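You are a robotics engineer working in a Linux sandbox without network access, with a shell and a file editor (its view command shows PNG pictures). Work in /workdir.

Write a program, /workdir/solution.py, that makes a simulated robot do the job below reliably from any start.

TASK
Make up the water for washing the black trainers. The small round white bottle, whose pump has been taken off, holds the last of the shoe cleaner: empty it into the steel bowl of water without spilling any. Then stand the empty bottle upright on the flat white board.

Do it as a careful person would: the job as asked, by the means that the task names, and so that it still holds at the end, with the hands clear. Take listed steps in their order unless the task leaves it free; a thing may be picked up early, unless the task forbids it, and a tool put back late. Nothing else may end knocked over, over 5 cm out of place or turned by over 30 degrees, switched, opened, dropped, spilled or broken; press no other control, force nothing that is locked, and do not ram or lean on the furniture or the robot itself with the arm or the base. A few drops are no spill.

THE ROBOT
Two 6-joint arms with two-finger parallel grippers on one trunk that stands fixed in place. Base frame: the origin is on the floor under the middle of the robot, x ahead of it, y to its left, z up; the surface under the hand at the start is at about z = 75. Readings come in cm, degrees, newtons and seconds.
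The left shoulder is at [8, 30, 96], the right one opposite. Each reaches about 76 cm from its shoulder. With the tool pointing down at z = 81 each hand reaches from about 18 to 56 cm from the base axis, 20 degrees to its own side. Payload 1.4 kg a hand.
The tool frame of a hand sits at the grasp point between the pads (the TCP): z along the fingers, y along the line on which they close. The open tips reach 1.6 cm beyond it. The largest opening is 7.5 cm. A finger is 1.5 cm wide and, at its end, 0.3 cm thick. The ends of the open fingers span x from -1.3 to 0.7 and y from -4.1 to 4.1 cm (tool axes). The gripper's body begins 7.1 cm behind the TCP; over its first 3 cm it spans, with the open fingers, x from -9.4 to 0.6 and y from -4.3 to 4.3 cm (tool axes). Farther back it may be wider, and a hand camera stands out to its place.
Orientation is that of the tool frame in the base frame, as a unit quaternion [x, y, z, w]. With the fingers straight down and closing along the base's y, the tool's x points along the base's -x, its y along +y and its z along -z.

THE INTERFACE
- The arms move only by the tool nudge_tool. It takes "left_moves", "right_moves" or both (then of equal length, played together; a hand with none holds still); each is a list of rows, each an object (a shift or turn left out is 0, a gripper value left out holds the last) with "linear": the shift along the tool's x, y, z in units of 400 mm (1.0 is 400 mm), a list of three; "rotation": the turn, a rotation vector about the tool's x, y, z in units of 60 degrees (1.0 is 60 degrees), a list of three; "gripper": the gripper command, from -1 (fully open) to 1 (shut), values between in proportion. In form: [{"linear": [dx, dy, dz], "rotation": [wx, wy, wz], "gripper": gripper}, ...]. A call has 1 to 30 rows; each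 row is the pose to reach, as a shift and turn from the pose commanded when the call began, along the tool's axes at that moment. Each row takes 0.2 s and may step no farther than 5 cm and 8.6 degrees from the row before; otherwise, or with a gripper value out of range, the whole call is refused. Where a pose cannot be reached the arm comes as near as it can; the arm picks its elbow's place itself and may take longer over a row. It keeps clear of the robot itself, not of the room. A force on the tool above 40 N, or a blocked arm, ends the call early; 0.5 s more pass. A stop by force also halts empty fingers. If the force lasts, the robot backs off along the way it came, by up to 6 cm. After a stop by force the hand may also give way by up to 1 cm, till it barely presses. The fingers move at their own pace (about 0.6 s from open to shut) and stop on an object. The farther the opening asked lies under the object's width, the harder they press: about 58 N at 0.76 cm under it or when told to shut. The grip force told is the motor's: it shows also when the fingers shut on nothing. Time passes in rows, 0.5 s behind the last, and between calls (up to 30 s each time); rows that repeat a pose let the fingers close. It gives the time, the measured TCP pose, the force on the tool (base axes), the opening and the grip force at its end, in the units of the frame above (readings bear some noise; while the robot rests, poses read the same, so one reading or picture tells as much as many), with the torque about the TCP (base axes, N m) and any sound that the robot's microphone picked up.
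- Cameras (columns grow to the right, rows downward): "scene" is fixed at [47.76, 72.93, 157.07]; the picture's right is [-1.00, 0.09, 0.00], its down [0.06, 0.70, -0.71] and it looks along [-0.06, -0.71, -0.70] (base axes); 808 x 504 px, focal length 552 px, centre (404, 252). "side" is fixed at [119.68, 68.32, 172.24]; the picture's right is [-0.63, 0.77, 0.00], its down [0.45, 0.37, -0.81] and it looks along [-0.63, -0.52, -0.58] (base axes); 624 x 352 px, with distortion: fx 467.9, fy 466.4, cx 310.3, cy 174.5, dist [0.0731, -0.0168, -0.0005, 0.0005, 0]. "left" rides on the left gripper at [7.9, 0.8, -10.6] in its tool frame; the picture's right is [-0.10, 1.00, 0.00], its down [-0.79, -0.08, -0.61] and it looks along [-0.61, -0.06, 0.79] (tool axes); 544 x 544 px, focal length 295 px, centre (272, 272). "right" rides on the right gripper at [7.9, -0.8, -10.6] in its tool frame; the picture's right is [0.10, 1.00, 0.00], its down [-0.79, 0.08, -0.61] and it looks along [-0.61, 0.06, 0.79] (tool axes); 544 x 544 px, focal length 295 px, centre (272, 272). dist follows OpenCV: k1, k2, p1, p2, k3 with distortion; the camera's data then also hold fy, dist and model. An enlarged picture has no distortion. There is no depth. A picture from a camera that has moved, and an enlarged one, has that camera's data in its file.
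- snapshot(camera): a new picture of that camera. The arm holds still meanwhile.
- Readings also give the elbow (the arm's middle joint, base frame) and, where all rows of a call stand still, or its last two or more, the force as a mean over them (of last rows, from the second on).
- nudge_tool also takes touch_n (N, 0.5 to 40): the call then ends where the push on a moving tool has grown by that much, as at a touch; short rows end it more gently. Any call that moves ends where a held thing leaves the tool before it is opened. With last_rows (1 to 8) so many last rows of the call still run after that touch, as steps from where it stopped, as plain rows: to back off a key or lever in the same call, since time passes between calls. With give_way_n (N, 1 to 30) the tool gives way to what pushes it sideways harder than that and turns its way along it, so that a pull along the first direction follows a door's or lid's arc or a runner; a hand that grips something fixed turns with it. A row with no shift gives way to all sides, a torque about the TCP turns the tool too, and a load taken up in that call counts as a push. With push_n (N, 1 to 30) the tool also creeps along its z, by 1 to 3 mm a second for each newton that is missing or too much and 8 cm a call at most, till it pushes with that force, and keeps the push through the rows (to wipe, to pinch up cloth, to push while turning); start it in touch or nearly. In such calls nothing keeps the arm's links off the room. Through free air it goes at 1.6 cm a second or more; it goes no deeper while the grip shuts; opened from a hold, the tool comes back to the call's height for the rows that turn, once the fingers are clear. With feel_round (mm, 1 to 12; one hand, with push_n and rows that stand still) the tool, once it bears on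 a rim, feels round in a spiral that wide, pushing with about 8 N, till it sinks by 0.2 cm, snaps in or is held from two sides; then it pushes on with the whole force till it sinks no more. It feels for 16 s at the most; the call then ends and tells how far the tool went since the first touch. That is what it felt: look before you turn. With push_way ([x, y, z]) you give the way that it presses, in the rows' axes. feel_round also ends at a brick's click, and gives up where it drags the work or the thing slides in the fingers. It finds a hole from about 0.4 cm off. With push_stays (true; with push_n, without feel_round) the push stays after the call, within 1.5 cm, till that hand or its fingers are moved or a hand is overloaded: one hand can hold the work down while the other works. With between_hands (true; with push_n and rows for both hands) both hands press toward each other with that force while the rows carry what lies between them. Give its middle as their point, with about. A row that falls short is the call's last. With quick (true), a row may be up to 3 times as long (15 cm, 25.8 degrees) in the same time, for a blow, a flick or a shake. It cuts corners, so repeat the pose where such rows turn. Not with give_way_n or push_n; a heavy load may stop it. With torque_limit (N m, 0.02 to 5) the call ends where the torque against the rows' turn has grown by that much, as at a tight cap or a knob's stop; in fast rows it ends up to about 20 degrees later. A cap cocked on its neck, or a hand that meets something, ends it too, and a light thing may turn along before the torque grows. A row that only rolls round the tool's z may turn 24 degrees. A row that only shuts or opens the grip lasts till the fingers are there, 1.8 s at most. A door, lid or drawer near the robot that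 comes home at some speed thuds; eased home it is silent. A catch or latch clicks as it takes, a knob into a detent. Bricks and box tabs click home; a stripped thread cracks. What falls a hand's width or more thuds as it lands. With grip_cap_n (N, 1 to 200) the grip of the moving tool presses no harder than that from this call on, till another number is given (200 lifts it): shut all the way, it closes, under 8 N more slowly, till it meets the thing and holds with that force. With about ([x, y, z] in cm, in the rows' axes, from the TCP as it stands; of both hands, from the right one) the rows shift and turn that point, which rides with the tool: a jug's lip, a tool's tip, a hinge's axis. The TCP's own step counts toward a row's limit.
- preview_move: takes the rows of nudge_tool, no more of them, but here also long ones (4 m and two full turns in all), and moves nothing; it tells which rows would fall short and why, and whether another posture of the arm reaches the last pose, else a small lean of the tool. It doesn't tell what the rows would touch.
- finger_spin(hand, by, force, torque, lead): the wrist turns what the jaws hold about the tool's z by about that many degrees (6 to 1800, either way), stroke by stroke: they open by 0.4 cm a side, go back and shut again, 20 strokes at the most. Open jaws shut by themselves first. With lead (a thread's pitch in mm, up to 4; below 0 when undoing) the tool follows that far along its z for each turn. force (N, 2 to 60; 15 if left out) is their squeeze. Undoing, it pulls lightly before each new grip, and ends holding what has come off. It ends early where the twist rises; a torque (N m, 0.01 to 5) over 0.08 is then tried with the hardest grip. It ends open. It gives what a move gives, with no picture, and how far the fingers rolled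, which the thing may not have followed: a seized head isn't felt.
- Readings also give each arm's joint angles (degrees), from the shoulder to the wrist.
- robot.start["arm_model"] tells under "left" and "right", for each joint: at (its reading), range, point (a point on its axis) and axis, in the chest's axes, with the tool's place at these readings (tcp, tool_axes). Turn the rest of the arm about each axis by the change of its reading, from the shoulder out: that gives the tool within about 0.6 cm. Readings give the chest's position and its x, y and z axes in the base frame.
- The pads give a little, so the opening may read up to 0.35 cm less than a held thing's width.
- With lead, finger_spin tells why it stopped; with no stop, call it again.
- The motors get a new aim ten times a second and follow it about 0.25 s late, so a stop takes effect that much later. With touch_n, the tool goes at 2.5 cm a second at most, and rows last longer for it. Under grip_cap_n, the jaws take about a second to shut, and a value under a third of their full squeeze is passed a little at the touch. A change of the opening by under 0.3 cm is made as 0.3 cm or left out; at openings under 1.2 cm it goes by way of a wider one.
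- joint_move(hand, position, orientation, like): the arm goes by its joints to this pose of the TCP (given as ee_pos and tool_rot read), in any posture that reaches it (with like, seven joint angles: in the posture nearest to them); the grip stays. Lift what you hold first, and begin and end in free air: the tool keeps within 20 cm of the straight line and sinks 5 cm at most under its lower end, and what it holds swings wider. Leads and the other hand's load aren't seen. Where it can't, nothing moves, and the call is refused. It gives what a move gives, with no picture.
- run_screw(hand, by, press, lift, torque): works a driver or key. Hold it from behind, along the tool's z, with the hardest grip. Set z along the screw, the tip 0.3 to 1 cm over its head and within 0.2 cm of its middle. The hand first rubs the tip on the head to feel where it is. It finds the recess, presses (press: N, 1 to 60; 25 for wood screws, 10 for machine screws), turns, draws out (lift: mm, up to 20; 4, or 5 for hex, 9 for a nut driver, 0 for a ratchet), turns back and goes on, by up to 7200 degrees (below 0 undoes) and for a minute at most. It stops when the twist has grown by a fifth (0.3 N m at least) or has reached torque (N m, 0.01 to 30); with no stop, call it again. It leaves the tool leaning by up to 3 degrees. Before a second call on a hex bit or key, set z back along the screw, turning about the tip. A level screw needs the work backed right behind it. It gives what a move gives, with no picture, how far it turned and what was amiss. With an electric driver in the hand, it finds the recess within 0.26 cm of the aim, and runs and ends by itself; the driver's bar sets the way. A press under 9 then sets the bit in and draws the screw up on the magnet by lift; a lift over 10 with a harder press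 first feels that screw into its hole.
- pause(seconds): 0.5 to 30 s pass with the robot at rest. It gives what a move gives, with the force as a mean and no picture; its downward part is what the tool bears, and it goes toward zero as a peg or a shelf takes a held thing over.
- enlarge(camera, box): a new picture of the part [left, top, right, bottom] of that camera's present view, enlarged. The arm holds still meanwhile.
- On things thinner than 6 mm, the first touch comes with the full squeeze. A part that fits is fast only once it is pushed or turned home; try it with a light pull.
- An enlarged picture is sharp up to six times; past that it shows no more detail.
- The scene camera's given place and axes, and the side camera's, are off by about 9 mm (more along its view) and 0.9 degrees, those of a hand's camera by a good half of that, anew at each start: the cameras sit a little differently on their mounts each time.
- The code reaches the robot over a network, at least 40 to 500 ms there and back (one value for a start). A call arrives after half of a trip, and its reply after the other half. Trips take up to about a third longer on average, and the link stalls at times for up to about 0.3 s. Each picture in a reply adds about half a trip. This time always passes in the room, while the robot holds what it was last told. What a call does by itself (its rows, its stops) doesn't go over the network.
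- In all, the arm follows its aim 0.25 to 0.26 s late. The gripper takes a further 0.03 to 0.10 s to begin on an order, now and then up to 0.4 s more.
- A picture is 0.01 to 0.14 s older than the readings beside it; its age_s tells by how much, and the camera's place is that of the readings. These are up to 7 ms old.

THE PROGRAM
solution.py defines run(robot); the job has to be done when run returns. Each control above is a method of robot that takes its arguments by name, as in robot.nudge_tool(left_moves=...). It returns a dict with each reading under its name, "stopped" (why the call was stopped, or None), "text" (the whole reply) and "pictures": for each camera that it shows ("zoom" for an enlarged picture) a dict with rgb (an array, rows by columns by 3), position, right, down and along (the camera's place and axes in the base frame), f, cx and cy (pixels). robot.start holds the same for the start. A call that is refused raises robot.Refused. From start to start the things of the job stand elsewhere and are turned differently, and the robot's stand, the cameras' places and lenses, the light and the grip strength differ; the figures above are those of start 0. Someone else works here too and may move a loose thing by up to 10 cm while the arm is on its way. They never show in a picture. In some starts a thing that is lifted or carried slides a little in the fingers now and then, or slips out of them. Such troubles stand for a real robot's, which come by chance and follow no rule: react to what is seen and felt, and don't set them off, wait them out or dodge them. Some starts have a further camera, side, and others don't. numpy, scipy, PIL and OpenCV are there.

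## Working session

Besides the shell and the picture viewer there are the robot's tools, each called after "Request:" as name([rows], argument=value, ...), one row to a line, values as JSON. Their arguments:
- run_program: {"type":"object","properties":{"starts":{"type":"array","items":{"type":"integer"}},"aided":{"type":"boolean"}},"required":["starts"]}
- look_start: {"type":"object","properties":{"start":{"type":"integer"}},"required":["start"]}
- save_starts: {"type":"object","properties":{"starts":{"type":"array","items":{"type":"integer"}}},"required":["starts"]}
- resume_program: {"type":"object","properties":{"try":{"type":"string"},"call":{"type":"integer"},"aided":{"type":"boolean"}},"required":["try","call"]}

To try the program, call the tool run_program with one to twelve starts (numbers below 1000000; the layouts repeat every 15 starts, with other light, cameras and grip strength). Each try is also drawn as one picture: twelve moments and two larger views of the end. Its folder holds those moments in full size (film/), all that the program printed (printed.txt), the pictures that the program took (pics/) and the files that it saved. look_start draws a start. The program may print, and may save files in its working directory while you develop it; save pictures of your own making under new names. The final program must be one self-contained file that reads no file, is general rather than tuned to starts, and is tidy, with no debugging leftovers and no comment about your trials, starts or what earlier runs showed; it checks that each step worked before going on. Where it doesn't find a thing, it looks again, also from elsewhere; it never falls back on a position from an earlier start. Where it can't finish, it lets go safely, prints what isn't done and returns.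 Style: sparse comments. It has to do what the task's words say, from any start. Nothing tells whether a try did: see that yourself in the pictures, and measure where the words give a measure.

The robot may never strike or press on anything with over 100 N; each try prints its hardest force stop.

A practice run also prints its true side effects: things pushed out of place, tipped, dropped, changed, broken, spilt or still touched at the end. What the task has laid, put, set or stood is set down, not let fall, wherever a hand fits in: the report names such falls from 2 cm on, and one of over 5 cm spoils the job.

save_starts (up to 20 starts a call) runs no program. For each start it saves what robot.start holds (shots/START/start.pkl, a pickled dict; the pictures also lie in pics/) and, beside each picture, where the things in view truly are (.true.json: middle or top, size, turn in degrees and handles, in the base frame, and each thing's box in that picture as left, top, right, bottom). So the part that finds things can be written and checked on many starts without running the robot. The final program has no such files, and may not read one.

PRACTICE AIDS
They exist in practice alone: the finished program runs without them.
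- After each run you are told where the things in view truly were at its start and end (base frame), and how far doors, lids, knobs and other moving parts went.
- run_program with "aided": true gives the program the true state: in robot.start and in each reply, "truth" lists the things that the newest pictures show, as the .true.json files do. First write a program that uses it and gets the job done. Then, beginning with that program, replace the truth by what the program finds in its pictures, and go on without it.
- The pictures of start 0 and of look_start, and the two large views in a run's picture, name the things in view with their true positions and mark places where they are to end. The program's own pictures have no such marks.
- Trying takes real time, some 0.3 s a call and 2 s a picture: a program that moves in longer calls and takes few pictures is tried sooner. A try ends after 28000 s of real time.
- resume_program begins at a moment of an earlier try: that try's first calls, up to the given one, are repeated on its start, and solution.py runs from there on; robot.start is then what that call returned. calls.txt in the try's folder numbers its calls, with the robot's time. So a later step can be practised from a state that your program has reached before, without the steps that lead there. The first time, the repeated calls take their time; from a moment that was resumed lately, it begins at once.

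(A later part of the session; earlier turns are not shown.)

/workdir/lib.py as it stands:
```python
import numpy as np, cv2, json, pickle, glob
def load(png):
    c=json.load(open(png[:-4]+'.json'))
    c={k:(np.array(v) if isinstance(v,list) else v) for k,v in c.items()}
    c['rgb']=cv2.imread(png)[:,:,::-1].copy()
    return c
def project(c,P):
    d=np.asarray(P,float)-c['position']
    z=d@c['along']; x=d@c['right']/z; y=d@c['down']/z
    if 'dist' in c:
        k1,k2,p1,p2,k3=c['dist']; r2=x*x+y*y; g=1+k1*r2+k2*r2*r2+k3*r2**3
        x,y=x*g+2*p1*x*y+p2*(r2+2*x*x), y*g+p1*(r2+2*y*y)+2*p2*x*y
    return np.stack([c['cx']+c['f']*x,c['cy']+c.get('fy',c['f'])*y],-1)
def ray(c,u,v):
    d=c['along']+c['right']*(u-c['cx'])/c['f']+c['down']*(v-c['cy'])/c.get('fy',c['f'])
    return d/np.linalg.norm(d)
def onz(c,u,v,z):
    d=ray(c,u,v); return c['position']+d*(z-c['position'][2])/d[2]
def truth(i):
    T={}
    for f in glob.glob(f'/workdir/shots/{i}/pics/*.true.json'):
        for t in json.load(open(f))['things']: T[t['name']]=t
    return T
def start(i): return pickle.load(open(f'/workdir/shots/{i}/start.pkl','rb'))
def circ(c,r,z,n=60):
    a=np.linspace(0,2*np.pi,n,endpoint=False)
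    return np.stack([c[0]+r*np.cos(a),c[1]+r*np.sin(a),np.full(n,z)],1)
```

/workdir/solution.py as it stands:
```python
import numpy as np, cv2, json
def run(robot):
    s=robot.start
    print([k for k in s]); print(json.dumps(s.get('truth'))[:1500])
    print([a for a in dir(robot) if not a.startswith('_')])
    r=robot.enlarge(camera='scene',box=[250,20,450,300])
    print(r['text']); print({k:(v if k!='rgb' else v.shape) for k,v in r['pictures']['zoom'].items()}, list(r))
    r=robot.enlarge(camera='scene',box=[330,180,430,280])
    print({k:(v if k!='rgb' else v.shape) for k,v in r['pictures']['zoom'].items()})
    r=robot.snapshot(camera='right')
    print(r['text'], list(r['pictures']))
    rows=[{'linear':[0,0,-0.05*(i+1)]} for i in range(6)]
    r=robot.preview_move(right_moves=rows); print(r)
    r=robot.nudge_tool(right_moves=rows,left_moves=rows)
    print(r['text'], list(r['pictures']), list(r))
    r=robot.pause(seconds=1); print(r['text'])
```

View /workdir/v/t.png

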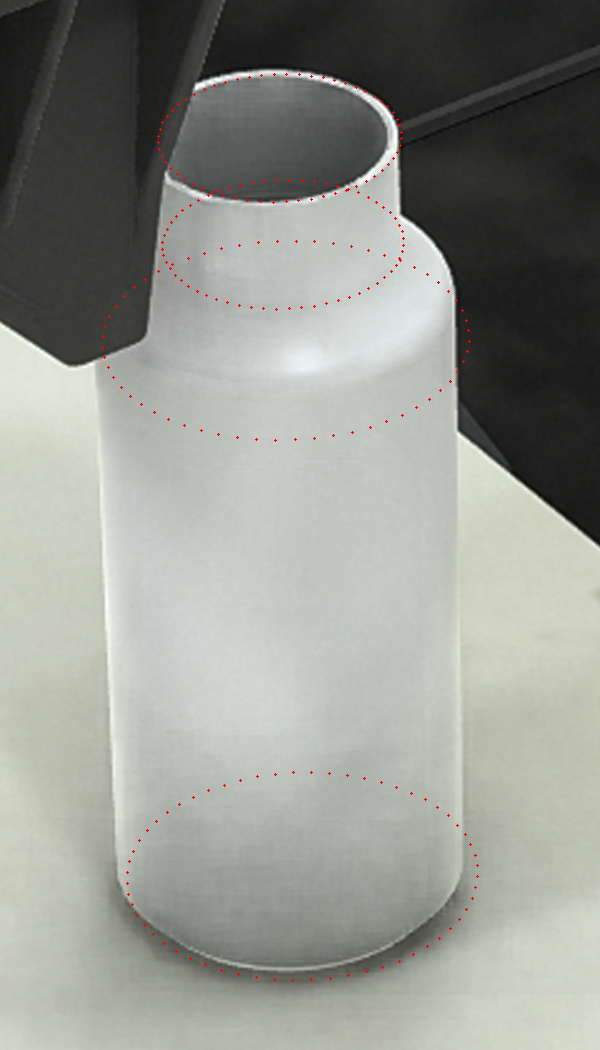

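```bash
cd /workdir; cat > kin.py <<'E'
import numpy as np
from scipy.spatial.transform import Rotation as Rot
UPPER,FORE,BEND,WRIST,HAND,CRANK=26.4,25.22,13.77,7.4,16.55,4.4
LO=np.array([-148,-88,2,-88,2,-118.]);HI=np.array([173,118,175,88,178,118.])
def ik(p,R,side=-1):
    p=np.asarray(p,float);R=np.asarray(R)
    w=p-HAND*R[...,2]-CRANK*R[...,0]-np.array([6,30*side,96])
    a=np.arctan2(w[...,1],w[...,0]);c,s=np.cos(a),np.sin(a)
    e=np.stack([c,s,0*c],-1);n=np.stack([-s,c,0*c],-1)
    dot=lambda u,v:(u*v).sum(-1)
    th=np.arctan2(dot(e,R[...,2]),R[...,2,2]);th=(th+0.5)%(2*np.pi)-0.5
    de=np.arcsin(np.clip(-dot(n,R[...,2]),-1,1))
    ro=np.arctan2(dot(n,R[...,0]),dot(n,R[...,1]))
    r=np.hypot(w[...,0],w[...,1])-2-WRIST*np.sin(th);h=w[...,2]-WRIST*np.cos(th)
    d=np.hypot(r,h)
    el=np.arccos(np.clip((d*d-UPPER**2-FORE**2)/(2*UPPER*FORE),-1,1))
    sh=np.arctan2(r,h)-np.arctan2(FORE*np.sin(el),UPPER+FORE*np.cos(el))
    q=np.degrees(np.stack([a*-side,sh,el,th-sh-el,de*-side,ro*-side],-1))+[0,0,BEND,-BEND,90,0]
    S=np.array([6,30*side,96])+2*e;z=np.array([0,0,1.])
    E=S+UPPER*(np.sin(sh)[...,None]*e+np.cos(sh)[...,None]*z)
    P=S+r[...,None]*e+h[...,None]*z
    return q,d,E,P
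def margin(q): 
    lo=LO.copy();lo[2]=BEND
    return np.minimum(q-lo,HI-q).min(-1)
def frame(az,al):
    az,al=np.radians(az),np.radians(al)
    z=np.array([np.cos(az)*np.cos(al),np.sin(az)*np.cos(al),-np.sin(al)]);y=np.array([-np.sin(az),np.cos(az),0])
    return np.stack([np.cross(y,z),y,z],1)
if __name__=='__main__':
    from lib import *
    for i in (0,3,10,13):
        s=start(i)
        for h,sd in(('left',1),('right',-1)):
            q,d,E,P=ik(s[h+'_ee_pos'],Rot.from_quat(s[h+'_tool_rot']).as_matrix(),sd)
            print(q.round(1),s[h+'_joint angles'],E.round(1),s[h+'_elbow'])
E
python3 kin.py
cat > s1.py <<'E'
from kin import *
from lib import *
SPH=np.array([[0,3.9,1,0.7],[0,-3.9,1,0.7],[-1,4.7,-3,1.6],[-1,-4.7,-3,1.6],[0,5,-5,1.2],[0,-5,-5,1.2],[-1,3,-8.6,2],[-1,-3,-8.6,2],[-7.5,3,-8.6,2.2],[-7.5,-3,-8.6,2.2],[-4.4,0,-12,3.3],[-4.4,0,-16.5,3.5],[8.5,-.8,-11.3,2.0],[4,-.4,-12.5,1]])
def pts(p,R,P,E):
    X=p[...,None,:]+np.einsum('...ij,kj->...ki',R,SPH[:,:3])
    X=np.concatenate([X,P[...,None,:],((P*2+E)/3)[...,None,:]],-2)
    return X,np.r_[SPH[:,3],4.5,3.5]
def clear(X,r,bowl):
    c=X[...,2]-75-r
    d=np.abs(X-[6,0,80])-[12.5,42,7.5]; pl=np.linalg.norm(np.maximum(d,0),axis=-1)+np.minimum(d.max(-1),0)-r
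    dr=np.hypot(X[...,0]-bowl[0],X[...,1]-bowl[1])-11.3; dz=X[...,2]-84.6
    b=np.hypot(np.maximum(dr,0),np.maximum(dz,0))+np.minimum(np.maximum(dr,dz),0)-r
    return np.minimum(np.minimum(c,pl),b).min(-1)
if __name__=='__main__':
  for i in range(15):
    T=truth(i);b=np.array(T['foam cleaner bottle']['centre']);bowl=T['steel bowl']['centre']
    out=[]
    for al in (20,25,30,35,40,50):
        ok=[]
        for az in range(-120,150,5):
            R=frame(az,al);g=np.array([b[0],b[1],82.]);h=np.array([np.cos(np.radians(az)),np.sin(np.radians(az)),0])
            p=np.array([g,g-R[:,2]*6,g+[0,0,10]]);RR=np.array([R]*3)
            q,d,E,P=ik(p,RR);X,r=pts(p,RR,P,E)
            if margin(q).min()>5 and clear(X,r,bowl).min()>1: ok.append(az)
        s=''
        for k,a in enumerate(ok):
            if k==0 or ok[k-1]!=a-5: s+=f'[{a}'
            if k==len(ok)-1 or ok[k+1]!=a+5: s+=f'..{a}]'
        out.append(f'{al}:{s}')
    print(i,b[:2],' '.join(out))
E
python3 s1.py
cat > s2.py <<'E'
from s1 import *
Rs=Rot.random(300000,random_state=1).as_matrix()
Rs=Rs[Rs[:,0,2]>-0.3]
for bowl in ([63.7,-4.4],[68.7,0.6],[73.7,-4.4],[78,0]):
  for al in (15,25,30,35,40,50):
    u=np.array([-np.cos(np.radians(al)),0,-np.sin(np.radians(al))])
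    U=Rs@u; tilt=np.degrees(np.arccos(U[:,2]))
    e=np.array([bowl[0]-6,bowl[1]+30]);e/=np.linalg.norm(e)
    s=''
    for mz in (87,90,94):
        m=np.array([*(bowl-2*e),mz]);p=m-5.3*U
        q,d,E,P=ik(p,Rs);X,r=pts(p,Rs,P,E)
        ok=(margin(q)>4)&(clear(X,r,bowl)>1.5)
        if not ok.any(): s+=' none';continue
        k=np.argmax(tilt*ok); s+=f' | {mz}: {tilt[k]:.0f} q={q[k].round().astype(int)}'
    print(bowl,al,s)
E
python3 s2.py
```

```text
[ 0.3 26.6 93.3 60.  90.5 -0.3] [0.3, 26.6, 0.0, 93.1, 60.3, 90.5, -0.2] [ 19.8  29.9 119.6] [19.81, 29.9, 119.6]
[ 0.3 26.8 93.3 60.3 90.3 -0.3] [0.3, 26.8, 0.0, 93.2, 60.5, 90.4, -0.3] [ 19.9 -29.9 119.6] [19.89, -29.91, 119.61]
[ 0.3 26.3 92.5 61.7 90.5 -0.2] [0.3, 26.3, 0.0, 92.4, 61.9, 90.4, -0.3] [ 19.7  29.9 119.7] [19.71, 29.89, 119.69]
[ 0.3 27.  93.2 59.7 90.5 -0.2] [0.2, 26.8, 0.0, 93.2, 59.7, 90.4, -0.3] [ 20.  -29.9 119.5] [19.9, -29.9, 119.61]
[ 0.3 26.8 93.3 59.9 90.3 -0.2] [0.3, 26.7, 0.0, 93.1, 60.1, 90.3, -0.2] [ 19.9  29.9 119.6] [19.89, 29.91, 119.59]
[-49.2  27.2  93.1  59.3  90.5 -49.1] [-49.2, 27.1, 0.0, 93.0, 59.5, 90.6, -49.1] [ 15.2 -40.6 119.5] [15.22, -40.58, 119.49]
[ 0.2 26.2 92.1 61.5 90.2 -0.4] [0.2, 26.1, 0.0, 92.0, 61.7, 90.3, -0.3] [ 19.6  30.  119.7] [19.59, 29.91, 119.7]
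[-0.3 26.7 92.2 60.3 90.3 -0.4] [-0.3, 26.7, 0.0, 92.0, 60.5, 90.3, -0.3] [ 19.9 -30.1 119.6] [19.89, -30.09, 119.6]
0 [ 31.7 -21.3] 20: 25:[60..75] 30:[60..80] 35:[60..85] 40:[55..90] 50:[-65..-55][50..100]
1 [ 44.7 -31.1] 20: 25:[-70..70] 30:[-75..70] 35:[-80..75] 40:[-85..80] 50:[-90..90]
2 [ 35.4 -28.6] 20: 25:[-55..-50][45..60] 30:[-60..-50][45..65] 35:[-65..-50][45..70] 40:[-70..-45][40..75] 50:[-80..-35][30..85]
3 [ 39.6 -20.2] 20: 25:[-50..-25][40..80] 30:[-55..-25][25..85] 35:[-60..-25][20..90] 40:[-65..-20][15..95] 50:[-70..105]
4 [ 28.7 -10.2] 20: 25:[75..100] 30:[70..105] 35:[70..110] 40:[65..115] 50:[60..125]
5 [ 48.1 -26.7] 20: 25:[-70..75] 30:[-70..80] 35:[-75..85] 40:[-80..90] 50:[-85..95]
6 [ 47.8 -19.2] 20: 25:[-60..85] 30:[-60..90] 35:[-65..95] 40:[-70..100] 50:[-75..105]
7 [ 40.  -22.2] 20: 25:[-55..-20][35..80] 30:[-55..-20][25..85] 35:[-60..-20][15..90] 40:[-65..-15][10..90] 50:[-75..100]
8 [ 49.4 -21.4] 20: 25:[-60..85] 30:[-65..90] 35:[-70..90] 40:[-70..95] 50:[-75..100]
9 [ 53.  -17.1] 20: 25:[-60..90] 30:[-60..90] 35:[-60..95] 40:[-65..95] 50:[-65..95]
10 [ 49.5 -29.2] 20: 25:[-70..75] 30:[-75..80] 35:[-80..80] 40:[-85..85] 50:[-85..90]
11 [ 54.6 -25.1] 20: 25:[-70..80] 30:[-70..80] 35:[-70..85] 40:[-70..85] 50:[-75..85]
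12 [ 32.5 -19.6] 20: 25:[55..80] 30:[55..85] 35:[55..90] 40:[55..95] 50:[-60..-50][45..105]
13 [ 47.7 -28.2] 20: 25:[-70..75] 30:[-75..80] 35:[-75..80] 40:[-80..85] 50:[-90..95]
14 [ 39.5 -11.9] 20: 25:[-40..-25][20..95] 30:[-45..-25][20..100] 35:[-50..-25][20..105] 40:[-55..-20][15..110] 50:[-60..120]
[63.7, -4.4] 15  | 87: 130 q=[ 13  74  32  48  38 109] | 90: 148 q=[ 10  81  23  45  15 107] | 94: 161 q=[ 38  94  29 -83 165 112]
[63.7, -4.4] 25  | 87: 116 q=[  34   74   32   48  137 -113] | 90: 138 q=[ 11  75  34  35  19 113] | 94: 155 q=[  11   88   41  -84   19 -113]
[63.7, -4.4] 30  | 87: 106 q=[ 15  73  31  49  49 111] | 90: 131 q=[  36   79   26   43  160 -111] | 94: 148 q=[ 36  86  44 -81 162 113]
[63.7, -4.4] 35  none | 90: 123 q=[  36   76   31   40  156 -112] | 94: 146 q=[ 36  86  45 -81 162 114]
[63.7, -4.4] 40  none | 90: 112 q=[  35   69   44   31  148 -113] | 94: 140 q=[  12   85   47  -79   18 -113]
[63.7, -4.4] 50  none | 90: 95 q=[ 14  75  30  46  40 111] | 94: 127 q=[ 35  83  48 -76 165 106]
[68.7, 0.6] 15  none | 90: 130 q=[ 15  79  30  13  33 114] | 94: 134 q=[  15   93   27  -55   34 -111]
[68.7, 0.6] 25  none | 90: 119 q=[  35   75   38    7  139 -114] | 94: 135 q=[  16   94   27  -58   39 -111]
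[68.7, 0.6] 30  none | 90: 114 q=[ 17  81  24  19  41 110] | 94: 134 q=[  17   89   35  -59   41 -114]
[68.7, 0.6] 35  none | 90: 108 q=[  34   80   24   22  132 -113] | 94: 134 q=[  17   90   34  -58   42 -114]
[68.7, 0.6] 40  none | 90: 101 q=[ 19  79  27  21  52 112] | 94: 130 q=[  17   94   24  -52   37 -113]
[68.7, 0.6] 50  none none | 94: 123 q=[ 34  96  18 -44 147 113]
[73.7, -4.4] 15  none | 90: 121 q=[ 12  80  28   9  45 111] | 94: 127 q=[  12   97   20  -49   47 -109]
[73.7, -4.4] 25  none | 90: 114 q=[  28   80   29    7  130 -112] | 94: 127 q=[ 28  89  35 -54 125 112]
[73.7, -4.4] 30  none | 90: 110 q=[ 14  84  20  14  53 113] | 94: 127 q=[ 27  91  32 -52 125 112]
[73.7, -4.4] 35  none | 90: 102 q=[  26   77   32    8  117 -114] | 94: 126 q=[ 27  92  29 -51 124 112]
[73.7, -4.4] 40  none | 90: 94 q=[  24   78   30   12  109 -113] | 94: 126 q=[ 27  94  25 -49 124 112]
[73.7, -4.4] 50  none none | 94: 121 q=[ 24  90  34 -51 115 111]Traceback (most recent call last):
  File "/workdir/s2.py", line 8, in <module>
    e=np.array([bowl[0]-6,bowl[1]+30]);e/=np.linalg.norm(e)
                                       ^^^^^^^^^^^^^^^^^^^^
numpy._core._exceptions._UFuncOutputCastingError: Cannot cast ufunc 'divide' output from dtype('float64') to dtype('int64') with casting rule 'same_kind'
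```

```bash
cd /workdir; cat > mot.py <<'E'
from scipy.spatial.transform import Slerp
class Arm:
    def __init__(s,robot,name):
        s.robot,s.name=robot,name; s.last=robot.start; s.sync()
    def pose(s):
        return np.array(s.last[s.name+'_ee_pos']),Rot.from_quat(s.last[s.name+'_tool_rot']).as_matrix()
    def sync(s): s.p,s.R=s.pose()
    def follow(s,path,grip=None,**kw):
        for k in range(0,len(path),30):
            rows=[]
            for p,R in path[k:k+30]:
                row={'linear':(s.R.T@(p-s.p)/40).tolist(),'rotation':(Rot.from_matrix(s.R.T@R).as_rotvec(degrees=True)/60).tolist()}
                if grip is not None: row['gripper']=grip
                rows.append(row)
            s.last=s.robot.nudge_tool(**{s.name+'_moves':rows},**kw)
            s.p,s.R=p,R
            extra=[l for l in s.last['text'].split('\n') if not l.startswith(('left','right','chest','t:'))]
            mp,mR=s.pose()
            print(f"t={s.last['t']} {s.name} err",(mp-p).round(2),Rot.from_matrix(mR@R.T).as_rotvec(degrees=True).round(1),'q',s.last[s.name+'_joint angles'],'F',s.last[s.name+'_wrist_force'],'w',s.last[s.name+'_width'],s.last[s.name+'_grip_force'],s.last['stopped'],extra)
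            if s.last['stopped']:
                s.sync(); return False
        return True
    def line(s,p,R,cm=2.5,deg=5):
        n=int(max(np.linalg.norm(p-s.p)/cm,Rot.from_matrix(s.R.T@R).magnitude()*57.3/deg)*1.3)+1
        t=np.arange(1,n+1)/n; t=t-0.3*np.sin(2*np.pi*t)/(2*np.pi); t=np.clip(t,0,1)
        Rs=Slerp([0,1],Rot.from_matrix([s.R,R]))(t).as_matrix()
        return [(s.p+(p-s.p)*a,Q) for a,Q in zip(t,Rs)]
    def go(s,p,R=None,cm=2.5,deg=5,**kw):
        return s.follow(s.line(np.array(p,float),s.R if R is None else R,cm,deg),**kw)
    def grip(s,g,**kw): return s.follow([(s.p,s.R)],grip=g,**kw)
def project(c,P):
    d=np.asarray(P,float)-c['position']; z=d@c['along']
    return np.stack([c['cx']+c['f']*(d@c['right'])/z,c['cy']+c['f']*(d@c['down'])/z],-1)
def zoom(robot,cam,P,half):
    c=robot.start['pictures'][cam]; u=project(c,P); h=half*c['f']/((np.array(P)-c['position'])@c['along'])
    H,W=c['rgb'].shape[:2]
    return robot.enlarge(camera=cam,box=[int(max(0,u[0]-h)),int(max(0,u[1]-h)),int(min(W,u[0]+h)),int(min(H,u[1]+h))])
def tr(r,name):
    for t in r['truth']:
        if name in t['name']: return t
E
cat > e1.py <<'E'
def run(robot):
    np.set_printoptions(suppress=True)
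    A=Arm(robot,'right');L=Arm(robot,'left')
    b=np.array(tr(robot.start,'bottle')['centre']);bowl=np.array(tr(robot.start,'bowl')['centre'])
    A.go(A.p+[0,0,10])
    A.go([b[0]+8,b[1],98]); c=robot.snapshot(camera='right')['pictures']['right']
    u=project(c,[b[0],b[1],87]); robot.enlarge(camera='right',box=[int(u[0]-90),max(0,int(u[1]-90)),int(u[0]+90),int(u[1]+90)])
    al=30;R=frame(25,al);g=np.array([b[0],b[1],81.5])
    A.go(g-R[:,2]*7+[0,0,10],R); robot.snapshot(camera='right')
    A.go(g-R[:,2]*7,R); robot.snapshot(camera='right');zoom(robot,'scene',b,15)
    A.go(g,R,cm=1); robot.snapshot(camera='right');print(tr(zoom(robot,'scene',b,12),'bottle'))
    A.grip(1,grip_cap_n=25); robot.snapshot(camera='right');print(tr(zoom(robot,'scene',b,12),'bottle'))
    A.go(g+[0,0,13],R,cm=1.5); print(tr(robot.snapshot(camera='right'),'bottle'))
    u=R.T@[0,0,1];mouth=u*5.85
    e=np.array([bowl[0]-6,bowl[1]+30,0]);az=np.degrees(np.arctan2(e[1],e[0]));e/=np.linalg.norm(e)
    def pose(roll,be,z):
        R=frame(az,be)@Rot.from_euler('z',roll,degrees=True).as_matrix()
        return np.array([bowl[0],bowl[1],z])-2*e-R@mouth,R
    A.go(*pose(0,al,100)); robot.snapshot(camera='right')
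    for roll,be,z in [(-40,20,97),(-60,10,95),(-70,5,94),(-80,0,93),(-90,0,93),(-100,0,93),(-112,0,93),(-113,-15,94),(-113,-30,96),(-113,-40,98)]:
        p,R=pose(roll,be,z); print('tilt',np.degrees(np.arccos((R@u)[2])).round(),ik(p,R)[0].round())
        A.go(p,R,cm=1,deg=3); print(tr(zoom(robot,'scene',[bowl[0],bowl[1],88],14),'bottle')); robot.snapshot(camera='right')
        A.follow([(p,R)]*10)
    for roll,be,z in [(-113,-15,94),(-90,0,94),(-40,20,98),(0,al,100)]:
        A.go(*pose(roll,be,z))
    R=frame(25,al)
    A.go(g+[0,0,13],R);A.go(g+[0,0,2],R);A.go(g-[0,0,1],R,cm=.3,touch_n=5);A.grip(-1)
    A.go(g-R[:,2]*7,R,cm=1);A.go(g-R[:,2]*7+[0,0,13],R)
    A.go([b[0]+8,b[1],98],frame(0,90)); c=robot.snapshot(camera='right')['pictures']['right']
    u=project(c,[b[0],b[1],87]); robot.enlarge(camera='right',box=[int(u[0]-90),max(0,int(u[1]-90)),int(u[0]+90),int(u[1]+90)])
E
sed '/^if __name__/,$d' kin.py > k.tmp; cat k.tmp mot.py e1.py > solution.py
```

```text
(no output)
```

Request:
run_program(starts=[5], aided=true)

```text
start 5: the program ran to its end; ended at 105 s after 72 calls; force stops 0; side effects: none; picture: runs/003_start5/film.png
truly, at the start (base frame, cm): foam cleaner bottle middle [48.1, -26.7, 81.2], turned -15.0 degrees; steel bowl middle [68.7, -4.4, 79.8], turned 90.0 degrees; white shelf board middle [38.3, 4.7, 76.1], turned 70.0 degrees; pump collar middle [48.1, -38.0, 78.4], turned 142.0 degrees; foam cleaner pump middle [56.2, -36.8, 76.3], slid to -0.0 (shut 0.0, open 1.3); stiff nylon shoe brush middle [67.5, -30.8, 76.8], turned 99.0 degrees; horsehair shoe brush middle [67.1, -37.6, 77.2], turned 99.0 degrees; narrow detail brush middle [68.2, -22.7, 75.5], turned 107.0 degrees; red sole brush middle [67.6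, 10.9, 77.0], turned 78.0 degrees; laptop lid middle [72.8, 36.8, 86.6], turned to 111.0 degrees (shut 0.0, open 111.0); tongue of the black left trainer middle [69.8, -48.1, 83.8], turned to -0.0 degrees (shut 0.0, open 50.0); black left trainer middle [69.6, -47.9, 81.1], turned 98.0 degrees; long-handled scouring brush middle [83.2, 13.8, 76.7], turned 83.0 degrees; laptop tab key middle [80.4, 21.5, 76.5], slid to -0.0 (shut 0.0, open 0.2); laptop six key middle [81.4, 32.4, 76.5], slid to -0.0 (shut 0.0, open 0.2); laptop q key middle [81.0, 23.7, 76.5], slid to -0.0 (shut 0.0, open 0.2)
truly, at the end (base frame, cm): foam cleaner bottle middle [48.1, -26.7, 81.2], turned -15.0 degrees; steel bowl middle [68.7, -4.4, 79.8], turned 90.0 degrees; white shelf board middle [38.3, 4.7, 76.1], turned 70.0 degrees; red sole brush middle [67.6, 10.9, 77.0], turned 78.0 degrees; laptop lid middle [72.8, 36.8, 86.6], turned to 111.0 degrees (shut 0.0, open 111.0); pump collar middle [48.1, -38.0, 78.4], turned 142.0 degrees; foam cleaner pump middle [56.2, -36.8, 76.3], slid to -0.0 (shut 0.0, open 1.3); long-handled scouring brush middle [83.2, 13.8, 76.7], turned 83.0 degrees; laptop tab key middle [80.4, 21.5, 76.5], slid to -0.0 (shut 0.0, open 0.2); laptop six key middle [81.4, 32.4, 76.5], slid to -0.0 (shut 0.0, open 0.2); laptop q key middle [81.0, 23.7, 76.5], slid to -0.0 (shut 0.0, open 0.2); stiff nylon shoe brush middle [67.5, -30.8, 76.8], turned 99.0 degrees; laptop w key middle [81.5, 25.6, 76.5], slid to -0.0 (shut 0.0, open 0.2); horsehair shoe brush middle [67.1, -37.6, 77.2], turned 99.0 degrees; laptop e key middle [82.0, 27.4, 76.5], slid to -0.0 (shut 0.0, open 0.2); tongue of the black left trainer middle [69.8, -48.1, 83.8], turned to -0.0 degrees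 (shut 0.0, open 50.0)
truly, parts that move: foam cleaner pump slides from 0 (shut) to 13 (open) mm: -0 at the start, -0 to -0 on the way, -0 at the end; laptop lid turns from 0 (shut) to 111 (open) degrees: 111 at the start, 111 to 111 on the way, 111 at the end; tongue of the black left trainer turns from 0 (shut) to 50 (open) degrees: -0 at the start, -0 to -0 on the way, -0 at the end; laptop tab key slides from 0 (shut) to 2 (open) mm: -0 at the start, -0 to -0 on the way, -0 at the end; laptop six key slides from 0 (shut) to 2 (open) mm: -0 at the start, -0 to -0 on the way, -0 at the end; laptop q key slides from 0 (shut) to 2 (open) mm: -0 at the start, -0 to -0 on the way, -0 at the end; laptop esc key slides from 0 (shut) to 2 (open) mm: -0 at the start, -0 to -0 on the way, -0 at the end; laptop f one key slides from 0 (shut) to 2 (open) mm: -0 at the start, -0 to -0 on the way, -0 at the end
 78.   65.  -83.   89. -113.]
t=69.6 right err [-10.89  -2.14  -0.22] [-6.2 16.3  0. ] q [24.4, 46.5, 0.0, 118.4, -87.5, 92.3, -113.1] F [-2.0, -1.2, 0.9] w 0.0 11.3 None []
{'name': 'foam cleaner bottle', 'centre': [48.1, -26.7, 81.2], 'size': [4.9, 4.9, 12.4], 'yaw': -15.0, 'tilt': 0, 'foot_top_z': [75.0, 87.3]}
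t=72.8 right err [-10.88  -2.14  -0.21] [-6.2 16.3  0. ] q [24.4, 46.5, 0.0, 118.4, -87.5, 92.3, -113.1] F [-3.0, -1.2, 0.8] w 0.0 10.8 None []
tilt 125.0 [  22.   85.   52.  -87.   90. -113.]
t=73.8 right err [-10.25  -1.84  -2.02] [-9.7 24.8  0. ] q [24.5, 46.5, 0.0, 117.7, -87.7, 92.3, -113.1] F [-2.1, -0.1, 2.0] w 0.0 10.9 None []
{'name': 'foam cleaner bottle', 'centre': [48.1, -26.7, 81.2], 'size': [4.9, 4.9, 12.4], 'yaw': -15.0, 'tilt': 0, 'foot_top_z': [75.0, 87.3]}
t=77.0 right err [-10.23  -1.84  -1.93] [-9.6 24.8  0.1] q [24.4, 46.6, 0.0, 117.6, -87.7, 92.3, -113.1] F [-3.0, -0.9, 2.0] w 0.0 11.4 None []
t=79.1 right err [-12.11  -2.57  -2.35] [-9.9 24.1 -0. ] q [24.5, 34.9, 0.0, 122.8, -56.6, 92.2, -112.6] F [2.4, 0.8, 0.8] w 0.0 11.4 None []
t=81.3 right err [-13.57  -3.23  -3.  ] [-10.6  25.3  -0.3] q [24.4, 29.3, 0.0, 116.9, -28.8, 92.3, -89.2] F [0.7, 1.1, -4.2] w 0.0 11.0 None []
t=84.8 right err [-13.61  -3.12  -1.04] [-10.1  24.1   0.1] q [24.6, 29.4, 0.0, 90.6, 16.2, 91.7, -38.7] F [-5.3, -2.1, -1.0] w 0.0 11.0 None []
t=87.7 right err [-13.05  -3.06  -0.41] [-9.9 24.   0.2] q [24.7, 35.9, 0.0, 70.8, 39.2, 91.3, 1.9] F [-5.0, -2.4, -2.0] w 0.0 11.2 None []
t=91.3 right err [-10.26  -1.89  10.22] [-9.8 24.7 -0.4] q [-2.6, -7.3, 0.0, 99.0, 58.2, 74.5, -22.3] F [0.9, 1.5, -0.8] w 0.0 11.1 None []
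t=93.2 right err [-14.9   -3.75  11.61] [-9.9 24.9 -0.4] q [-7.8, -17.4, 0.0, 128.6, 40.4, 71.9, -27.1] F [3.5, 0.6, 2.6] w 0.0 11.6 None []
t=96.8 right err [-16.2   -4.24  12.01] [-9.8 24.8 -0.4] q [-9.6, -19.1, 0.0, 135.7, 35.5, 71.1, -28.7] F [2.1, 0.3, 1.6] w 0.0 10.9 None []
t=98.1 right err [-16.19  -4.22  12.02] [-9.8 24.8 -0.2] q [-9.7, -19.1, 0.0, 135.7, 35.5, 70.8, -29.0] F [1.4, -0.3, 1.3] w 7.5 0.0 None []
t=100.7 right err [-13.84  -3.29  13.78] [-9.8 25.4 -0.2] q [-16.0, -25.7, 0.0, 124.8, 55.6, 68.2, -34.8] F [1.1, 0.9, -2.6] w 7.5 0.1 None []
t=102.8 right err [-8.47 -1.1  12.8 ] [-9.7 24.6  0.1] q [-7.6, -9.9, 0.0, 86.5, 74.6, 71.5, -27.1] F [-3.5, 1.4, -4.1] w 7.5 0.0 None []
t=104.8 right err [-18.26  -3.04  10.73] [  3.1 -15.8  16.6] q [-0.1, 11.0, 0.0, 66.5, 87.4, 84.7, -16.1] F [-3.0, -0.5, -3.9] w 7.5 0.1 None []
```

```bash
cd /workdir; head -14 runs/003_start5/printed.txt | cut -c1-600
```

```text
t=1.8 right err [-0.09 -0.1  -0.45] [ 0.1  0.7 -0.2] q [-0.4, 25.1, 0.0, 74.1, 81.7, 90.4, -0.2] F [-5.9, 0.3, -4.1] w 7.5 0.1 None []
t=3.3 right err [-11.93  -2.76   0.38] [ 0.  -0.7  0.1] q [0.9, 36.3, 0.0, 55.6, 87.5, 90.4, 0.8] F [-6.7, -0.4, -2.1] w 7.5 0.1 None []
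t=7.9 right err [-11.75  -2.52   0.14] [ 0.1 -0.  -0.4] q [-26.6, -40.0, 0.0, 152.8, 19.7, 47.5, -31.7] F [2.1, 0.3, 2.9] w 7.5 0.1 None []
t=9.8 right err [-11.48  -2.65   2.14] [-0.2 -0.7 -0.2] q [-26.6, -26.7, 0.0, 168.3, -9.5, 47.3, -32.0] F [-0.1, -1.6, 4.1] w 7.5 0.1 None []
t=13.0 right err [-12.07  -2.44   1.82] [ 0.2 -0.1  0.1] q [-12.9, 0.7, 0.0, 166.7, -41.2, 57.7, -21.2] F [-3.2, -1.1, 0.6] w 7.5 0.1 None []
{'name': 'foam cleaner bottle', 'centre': [48.1, -26.7, 81.2], 'size': [4.9, 4.9, 12.4], 'yaw': -15.0, 'tilt': 0, 'foot_top_z': [75.0, 87.3]}
t=17.9 right err [-11.68  -2.54   1.96] [-0.1 -0.4 -0.2] q [-12.7, 1.0, 0.0, 166.2, -41.5, 58.1, -21.0] F [0.3, -0.7, -0.2] w 0.0 11.3 None []
{'name': 'foam cleaner bottle', 'centre': [48.1, -26.7, 81.2], 'size': [4.9, 4.9, 12.4], 'yaw': -15.0, 'tilt': 0, 'foot_top_z': [75.0, 87.3]}
t=21.5 right err [-11.89  -2.53   1.53] [-0.   0.2 -0.3] q [-12.7, -28.7, 0.0, 147.7, 7.2, 58.2, -21.0] F [0.8, 0.1, -2.4] w 0.0 11.3 None []
{'name': 'foam cleaner bottle', 'centre': [48.1, -26.7, 81.2], 'size': [4.9, 4.9, 12.4], 'yaw': -15.0, 'tilt': 0, 'foot_top_z': [75.0, 87.3]}
t=25.4 right err [-11.79  -2.75   2.38] [ 0.4 -0.9  0.2] q [24.8, 20.5, 0.0, 103.4, -4.8, 92.1, 1.1] F [-5.0, -2.8, -1.3] w 0.0 10.9 None []
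tilt 37.0 [ 22.  50.  75. -15.  90. -40.]
t=29.9 right err [-11.76  -2.38   2.8 ] [ 0.4 -0.5 -0.3] q [24.8, 24.0, 0.0, 112.9, -27.6, 92.7, -38.9] F [-2.3, 0.6, 1.4] w 0.0 10.4 None []
{'name': 'foam cleaner bottle', 'centre': [48.1, -26.7, 81.2], 'size': [4.9, 4.9, 12.4], 'yaw': -15.0, 'tilt': 0, 'foot_top_z': [75.0, 87.3]}
```

```bash
cd /workdir; python3 - <<'E'
s=open('mot.py').read()
s=s.replace("            if s.last['stopped']:\n","            if s.last['stopped'] or np.linalg.norm(mp-p)>2.5:\n")
open('mot.py','w').write(s)
s=open('e1.py').read()
s=s.replace("A.go([b[0]+8,b[1],98]);","A.go([b[0]+5,b[1],95],frame(0,70));").replace("A.go([b[0]+8,b[1],98],frame(0,90));","A.go([b[0]+5,b[1],95],frame(0,70));")
open('e1.py','w').write(s)
E
cat k.tmp mot.py e1.py > solution.py
```

```text
(no output)
```

Request:
run_program(starts=[5], aided=true)

```text
start 5: the program ran to its end; ended at 106 s after 72 calls; force stops 0; side effects: none; picture: runs/004_start5/film.png
truly, at the start (base frame, cm): foam cleaner bottle middle [48.1, -26.7, 81.2], turned -15.0 degrees; steel bowl middle [68.7, -4.4, 79.8], turned 90.0 degrees; white shelf board middle [38.3, 4.7, 76.1], turned 70.0 degrees; pump collar middle [48.1, -38.0, 78.4], turned 142.0 degrees; foam cleaner pump middle [56.2, -36.8, 76.3], slid to -0.0 (shut 0.0, open 1.3); stiff nylon shoe brush middle [67.5, -30.8, 76.8], turned 99.0 degrees; horsehair shoe brush middle [67.1, -37.6, 77.2], turned 99.0 degrees; narrow detail brush middle [68.2, -22.7, 75.5], turned 107.0 degrees; red sole brush middle [67.6, 10.9, 77.0], turned 78.0 degrees; laptop lid middle [72.8, 36.8, 86.6], turned to 111.0 degrees (shut 0.0, open 111.0); tongue of the black left trainer middle [69.8, -48.1, 83.8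], turned to -0.0 degrees (shut 0.0, open 50.0); black left trainer middle [69.6, -47.9, 81.1], turned 98.0 degrees; long-handled scouring brush middle [83.2, 13.8, 76.7], turned 83.0 degrees; laptop tab key middle [80.4, 21.5, 76.5], slid to -0.0 (shut 0.0, open 0.2); laptop six key middle [81.4, 32.4, 76.5], slid to -0.0 (shut 0.0, open 0.2); laptop q key middle [81.0, 23.7, 76.5], slid to -0.0 (shut 0.0, open 0.2)
truly, at the end (base frame, cm): foam cleaner bottle middle [49.6, -26.6, 81.2], turned -26.0 degrees; steel bowl middle [68.7, -4.4, 79.8], turned 90.0 degrees; white shelf board middle [38.3, 4.7, 76.1], turned 70.0 degrees; pump collar middle [48.1, -38.0, 78.4], turned 142.0 degrees; foam cleaner pump middle [56.2, -36.8, 76.3], slid to -0.0 (shut 0.0, open 1.3); stiff nylon shoe brush middle [67.5, -30.8, 76.8], turned 99.0 degrees; narrow detail brush middle [68.2, -22.7, 75.5], turned 107.0 degrees; horsehair shoe brush middle [67.1, -37.6, 77.2], turned 99.0 degrees; tongue of the black left trainer middle [69.8, -48.1, 83.8], turned to -0.0 degrees (shut 0.0, open 50.0); red sole brush middle [67.6, 10.9, 77.0], turned 78.0 degrees; black left trainer middle [69.6, -47.9, 81.1], turned 98.0 degrees; laptop lid middle [72.8, 36.8, 86.6], turned to 111.0 degrees (shut 0.0, open 111.0); long-handled scouring brush middle [83.2, 13.8, 76.7], turned 83.0 degrees; laptop tab key middle [80.4, 21.5, 76.5], slid to -0.0 (shut 0.0, open 0.2); laptop six key middle [81.4, 32.4, 76.5], slid to -0.0 (shut 0.0, open 0.2); laptop q key middle [81.0, 23.7, 76.5], slid to -0.0 (shut 0.0, open 0.2)
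truly, parts that move: foam cleaner pump slides from 0 (shut) to 13 (open) mm: -0 at the start, -0 to -0 on the way, -0 at the end; laptop lid turns from 0 (shut) to 111 (open) degrees: 111 at the start, 111 to 111 on the way, 111 at the end; tongue of the black left trainer turns from 0 (shut) to 50 (open) degrees: -0 at the start, -0 to -0 on the way, -0 at the end; laptop tab key slides from 0 (shut) to 2 (open) mm: -0 at the start, -0 to -0 on the way, -0 at the end; laptop six key slides from 0 (shut) to 2 (open) mm: -0 at the start, -0 to -0 on the way, -0 at the end; laptop q key slides from 0 (shut) to 2 (open) mm: -0 at the start, -0 to -0 on the way, -0 at the end; tongue of the black right trainer turns from 0 (shut) to 50 (open) degrees: -0 at the start, -0 to -0 on the way, -0 at the end; laptop caps key slides from 0 (shut) to 2 (open) mm: -0 at the start, -0 to -0 on the way, -0 at the end
89.0, 'tilt': 123, 'foot_top_z': [94.1, 106.2]}
t=72.5 right err [0.09 0.08 0.1 ] [-0.1  0.7  0.1] q [21.6, 76.9, 0.0, 66.0, -82.2, 89.4, -112.5] F [-3.8, -0.7, 2.4] w 3.11 20.8 None []
tilt 125.0 [  22.   85.   52.  -87.   90. -113.]
t=74.2 right err [0.18 0.07 0.06] [-0.3  0.7  0.1] q [21.6, 84.0, 0.0, 53.0, -86.3, 89.4, -112.5] F [-9.6, -3.2, 5.1] w 3.11 20.8 None []
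{'name': 'foam cleaner bottle', 'centre': [69.3, -9.2, 102.3], 'size': [4.9, 4.9, 12.4], 'yaw': 101.0, 'tilt': 125, 'foot_top_z': [96.4, 108.2]}
t=77.3 right err [0.17 0.07 0.09] [-0.2  0.7  0.2] q [21.6, 84.0, 0.0, 53.0, -86.3, 89.5, -112.5] F [-4.7, -2.0, 3.3] w 3.11 21.2 None []
t=79.3 right err [ 0.03  0.01 -1.13] [-0.   0.8 -0. ] q [21.5, 69.7, 0.0, 77.0, -71.0, 89.4, -112.6] F [5.2, 2.3, -3.7] w 3.11 21.7 None []
t=81.7 right err [-0.05  0.1  -1.13] [-0.6  0.6  0.1] q [21.6, 60.6, 0.0, 82.1, -51.9, 89.5, -90.3] F [3.8, 1.2, -4.8] w 3.11 21.8 None []
t=85.2 right err [-0.33  0.01 -1.77] [-1.   1.5 -0. ] q [22.0, 50.3, 0.0, 75.0, -13.5, 89.9, -40.3] F [-1.5, -0.2, -2.1] w 3.11 20.7 None []
t=88.0 right err [-0.16 -0.21 -0.93] [-0.6  0.8 -0.2] q [22.2, 49.9, 0.0, 62.1, 9.0, 90.4, -0.1] F [-0.3, -0.2, -1.7] w 3.11 21.3 None []
t=91.7 right err [ 0.15  0.06 -0.25] [ 0.1  0.1 -0.5] q [-3.2, 1.8, 0.0, 130.2, -8.7, 66.3, -14.6] F [3.6, 1.2, 0.1] w 3.1 20.6 None []
t=93.6 right err [0.14 0.   0.13] [ 0.1  0.2 -0.4] q [-3.3, 20.0, 0.0, 139.9, -36.6, 66.0, -14.7] F [0.6, 0.6, 3.1] w 3.1 21.1 None []
t=96.5 right err [0.84 0.04 2.01] [ 0.1 -2.4 -0.2] q [-3.3, 24.4, 0.0, 140.6, -44.3, 65.8, -14.7] F [-0.3, 0.3, -0.5] w 3.1 20.3 stopped in row 11 (right hand): the force on the tool changed by as much as was asked; the commanded pose now lies on the row's line, as far along as the tool got ["stopped in row 11 (right hand): the force on the tool changed by as much as was asked; the commanded pose now lies on the row's line, as far along as the tool got"]
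t=97.6 right err [-0.08 -0.06 -0.09] [ 0.   0.2 -0.1] q [-3.4, 24.4, 0.0, 140.6, -44.0, 65.8, -14.8] F [-0.4, 0.8, -0.1] w 7.46 0.1 None []
t=100.2 right err [-0.16  0.01 -0.33] [-0.   0.9 -0.4] q [-9.7, 8.0, 0.0, 151.4, -33.4, 60.8, -19.1] F [0.0, 1.4, -4.0] w 7.46 0.1 None []
t=102.3 right err [-0.15 -0.05 -0.51] [ 0.   1.3 -0.3] q [-9.8, -13.2, 0.0, 134.2, 5.3, 60.7, -19.2] F [-0.1, 1.0, -3.0] w 7.46 0.1 None []
t=105.5 right err [-0.05 -0.16  0.14] [ 0.2 -0.1  0. ] q [3.9, 37.0, 0.0, 62.0, 61.0, 91.1, 3.6] F [-9.3, -1.9, -2.0] w 7.46 0.0 None []
```

```bash
cd /workdir; sed "s/'name': 'foam cleaner bottle', //; s/'size': \[4.9, 4.9, 12.4\], //" runs/004_start5/printed.txt | cut -c1-250 | head -46; ls runs/004_start5/pics/*.png | xargs -n1 basename | tr '\n' ' '
cat > mm.py <<'E'
import sys,glob,cv2,numpy as np,os
# usage: mm.py run pattern cols width [first last]
run,pat,cols,w=sys.argv[1],sys.argv[2],int(sys.argv[3]),int(sys.argv[4])
fs=sorted(f for p in pat.split(',') for f in glob.glob(f'runs/{run}*/pics/*{p}*.png'))
if len(sys.argv)>5: fs=[f for f in fs if int(sys.argv[5])<=int(os.path.basename(f)[:3])<=int(sys.argv[6])]
ims=[]
for f in fs:
    im=cv2.imread(f); im=cv2.resize(im,(w,int(w*im.shape[0]/im.shape[1])),interpolation=cv2.INTER_AREA)
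    cv2.putText(im,os.path.basename(f)[:3],(3,18),0,.6,(0,255,255),2); ims.append(im)
H=max(i.shape[0] for i in ims)
ims=[cv2.copyMakeBorder(i,0,H-i.shape[0],0,0,0) for i in ims]
while len(ims)%cols: ims.append(np.zeros_like(ims[0]))
cv2.imwrite('v/m.png',np.vstack([np.hstack(ims[i:i+cols]) for i in range(0,len(ims),cols)]))
E
python3 mm.py 004 zoom 4 400; cp v/m.png v/m1.png; python3 mm.py 004 right 5 320
```

```text
t=1.9 right err [-0.12 -0.04 -0.55] [ 0.1  0.7 -0.1] q [-0.3, 25.0, 0.0, 74.4, 81.4, 90.4, -0.2] F [-2.3, -0.1, -2.8] w 7.5 0.1 None []
t=4.2 right err [-0.41 -0.15  0.18] [0.2 0.4 0.2] q [3.9, 36.7, 0.0, 62.2, 61.6, 91.1, 3.6] F [-7.7, -0.8, -1.8] w 7.5 0.1 None []
t=7.9 right err [ 0.02  0.08 -0.16] [ 0.3  0.5 -0.2] q [-9.6, -10.7, 0.0, 139.3, -3.3, 60.8, -18.6] F [3.3, 0.4, 1.2] w 7.5 0.1 None []
t=10.0 right err [ 0.24 -0.03  0.28] [ 0.1 -0.3 -0.4] q [-9.7, 7.5, 0.0, 151.0, -33.9, 60.7, -18.7] F [-0.4, 0.7, 3.8] w 7.5 0.1 None []
t=13.2 right err [-0.35 -0.01 -0.03] [0.1 0.2 0. ] q [-3.5, 24.4, 0.0, 141.7, -42.6, 65.5, -15.2] F [-5.0, -1.6, 2.6] w 7.5 0.1 None []
{'centre': [48.1, -26.7, 81.2], 'yaw': -15.0, 'tilt': 0, 'foot_top_z': [75.0, 87.3]}
t=16.2 right err [-0.08  0.    0.13] [ 0.1 -0.1  0.1] q [-3.5, 24.4, 0.0, 141.2, -42.5, 65.5, -15.1] F [-2.0, -0.7, 2.5] w 3.88 11.0 None []
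{'centre': [48.2, -26.7, 81.2], 'yaw': -16.0, 'tilt': 1, 'foot_top_z': [75.0, 87.4]}
t=19.8 right err [-0.51 -0.04 -1.11] [ 0.1  1.5 -0.2] q [-3.5, 1.8, 0.0, 131.3, -8.3, 65.7, -15.1] F [-0.2, 0.9, -5.1] w 3.16 21.1 None []
{'centre': [47.6, -26.7, 92.7], 'yaw': -20.0, 'tilt': 2, 'foot_top_z': [86.4, 99.0]}
t=23.7 right err [-0.26 -0.26 -0.19] [0.  0.4 0.5] q [21.9, 48.9, 0.0, 62.7, 8.8, 89.3, -0.2] F [-9.7, -5.6, -2.7] w 3.16 20.6 None []
tilt 37.0 [ 22.  50.  75. -15.  90. -40.]
t=28.2 right err [-0.25  0.12  0.09] [ 0.2  0.8 -0.1] q [21.9, 49.6, 0.0, 75.0, -13.9, 89.6, -39.7] F [-4.2, -1.0, 2.1] w 3.16 20.9 None []
{'centre': [69.3, -7.4, 92.1], 'yaw': 2.0, 'tilt': 38, 'foot_top_z': [85.1, 99.1]}
t=31.4 right err [-0.24  0.1   0.07] [0.2 0.9 0. ] q [21.9, 49.6, 0.0, 75.0, -13.9, 89.6, -39.7] F [-0.7, 0.5, 1.9] w 3.16 20.9 None []
tilt 59.0 [ 22.  54.  81. -35.  89. -60.]
t=34.0 right err [-0.14  0.17  0.12] [ 0.1  0.9 -0.1] q [21.8, 53.5, 0.0, 81.0, -33.6, 89.6, -59.6] F [-0.4, 0.5, 1.0] w 3.17 21.3 None []
{'centre': [70.8, -8.1, 92.1], 'yaw': 19.0, 'tilt': 60, 'foot_top_z': [86.0, 98.2]}
t=37.2 right err [-0.15  0.15  0.09] [ 0.   1.  -0.1] q [21.8, 53.5, 0.0, 81.0, -33.6, 89.6, -59.6] F [0.0, 1.0, 1.7] w 3.17 21.0 None []
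tilt 70.0 [ 22.  57.  82. -44.  89. -70.]
t=39.4 right err [-0.08  0.15 -0.06] [0.  1.1 0.1] q [21.7, 56.7, 0.0, 82.0, -42.7, 89.3, -69.5] F [-0.6, -0.2, 1.8] w 3.12 21.6 None []
{'centre': [71.3, -8.4, 92.1], 'yaw': 28.0, 'tilt': 70, 'foot_top_z': [86.8, 97.4]}
t=42.6 right err [-0.08  0.13 -0.09] [0.1 1.2 0.1] q [21.6, 56.7, 0.0, 82.1, -42.7, 89.3, -69.5] F [-0.8, -0.3, 0.7] w 3.12 21.7 None []
tilt 81.0 [ 21.  61.  82. -53.  89. -80.]
t=44.2 right err [-0.11  0.15 -0.21] [-0.   1.2  0.2] q [21.6, 60.4, 0.0, 82.2, -51.4, 89.3, -79.5] F [-1.1, 0.0, 0.6] w 3.12 21.3 None []
{'centre': [71.5, -8.6, 92.2], 'yaw': 41.0, 'tilt': 81, 'foot_top_z': [87.9, 96.5]}
t=47.4 right err [-0.11  0.13 -0.23] [-0.   1.2  0.2] q [21.6, 60.4, 0.0, 82.2, -51.4, 89.3, -79.5] F [-1.0, -0.6, 0.8] w 3.12 22.1 None []
tilt 90.0 [ 21.  61.  82. -53.  89. -90.]
t=49.0 right err [-0.09  0.17 -0.39] [0.2 1.1 0.1] q [21.7, 60.6, 0.0, 82.2, -51.7, 89.4, -89.4] F [-5.8, -1.3, 1.9] w 3.12 21.8 None []
{'centre': [71.5, -8.7, 93.0], 'yaw': 51.0, 'tilt': 90, 'foot_top_z': [89.6, 96.5]}
t=52.2 right err [-0.07  0.13 -0.37] [0.1 1.1 0.1] q [21.6, 60.6, 0.0, 82.2, -51.8, 89.3, -89.5] F [-0.8, -0.3, 1.1] w 3.11 20.9 None []
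tilt 99.0 [  21.   61.   82.  -53.   89. -100.]
t=53.9 right err [-0.05  0.06 -0.48] [ 0.2  1.1 -0. ] q [21.6, 60.6, 0.0, 82.2, -51.8, 89.3, -99.3] F [-1.2, 0.4, 0.1] w 3.11 20.8 None []
{'centre': [71.5, -8.6, 93.9], 'yaw': 59.0, 'tilt': 99, 'foot_top_z': [89.5, 98.3]}
t=57.0 right err [-0.04  0.06 -0.48] [ 0.2  1.1 -0. ] q [21.6, 60.6, 0.0, 82.2, -51.8, 89.3, -99.3] F [-1.2, 0.4, 0.6] w 3.11 21.0 None []
tilt 109.0 [  22.   61.   82.  -52.   89. -112.]
t=58.9 right err [-0.06  0.1  -0.54] [0.2 1.  0. ] q [21.7, 60.5, 0.0, 82.2, -51.9, 89.4, -111.4] F [-0.4, -0.1, 0.6] w 3.11 21.3 None []
{'centre': [71.4, -8.4, 95.0], 'yaw': 66.0, 'tilt': 109, 'foot_top_z': [89.7, 100.3]}
t=62.0 right err [-0.04  0.05 -0.53] [0.1 0.9 0.1] q [21.6, 60.5, 0.0, 82.2, -51.9, 89.3, -111.6] F [0.3, 0.9, -0.2] w 3.11 21.3 None []
tilt 117.0 [  22.   69.   77.  -71.   89. -113.]
t=64.1 right err [-0.07  0.03 -0.14] [0.  1.  0.2] q [21.6, 67.7, 0.0, 78.4, -70.1, 89.3, -112.5] F [-5.6, -2.0, 2.5] w 3.11 20.7 None []
{'centre': [70.7, -8.7, 97.3], 'yaw': 75.0, 'tilt': 117, 'foot_top_z': [91.4, 103.2]}
t=67.3 right err [-0.06  0.03 -0.12] [0.  1.  0.2] q [21.6, 67.7, 0.0, 78.3, -70.1, 89.3, -112.5] F [-4.4, -2.3, 3.2] w 3.11 21.1 None []
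tilt 123.0 [  22.   78.   65.  -83.   89. -113.]
t=69.3 right err [0.09 0.08 0.08] [-0.1  0.7  0.1] q [21.6, 76.9, 0.0, 66.0, -82.2, 89.4, -112.5] F [-5.8, -1.7, 2.8] w 3.1 21.4 None []
{'centre': [69.9, -9.0, 100.1], 'yaw': 89.0, 'tilt': 123, 'foot_top_z': [94.1, 106.2]}
000_left.png 000_right.png 000_scene.png 000_side.png 003_right.png 004_zoom.png 007_right.png 009_right.png 010_zoom.png 013_right.png 014_zoom.png 016_right.png 017_zoom.png 020_right.png 022_right.png 025_zoom.png 026_right.png 030_zoom.png 031_right.png 035_zoom.png 036_right.png 039_zoom.png 040_right.png 044_zoom.png 045_right.png 049_zoom.png 050_right.png 054_zoom.png 055_right.png 059_zoom.png 060_right.png 064_zoom.png 065_right.png 068_zoom.png 069_right.png 088_right.png 089_zoom.png 
```

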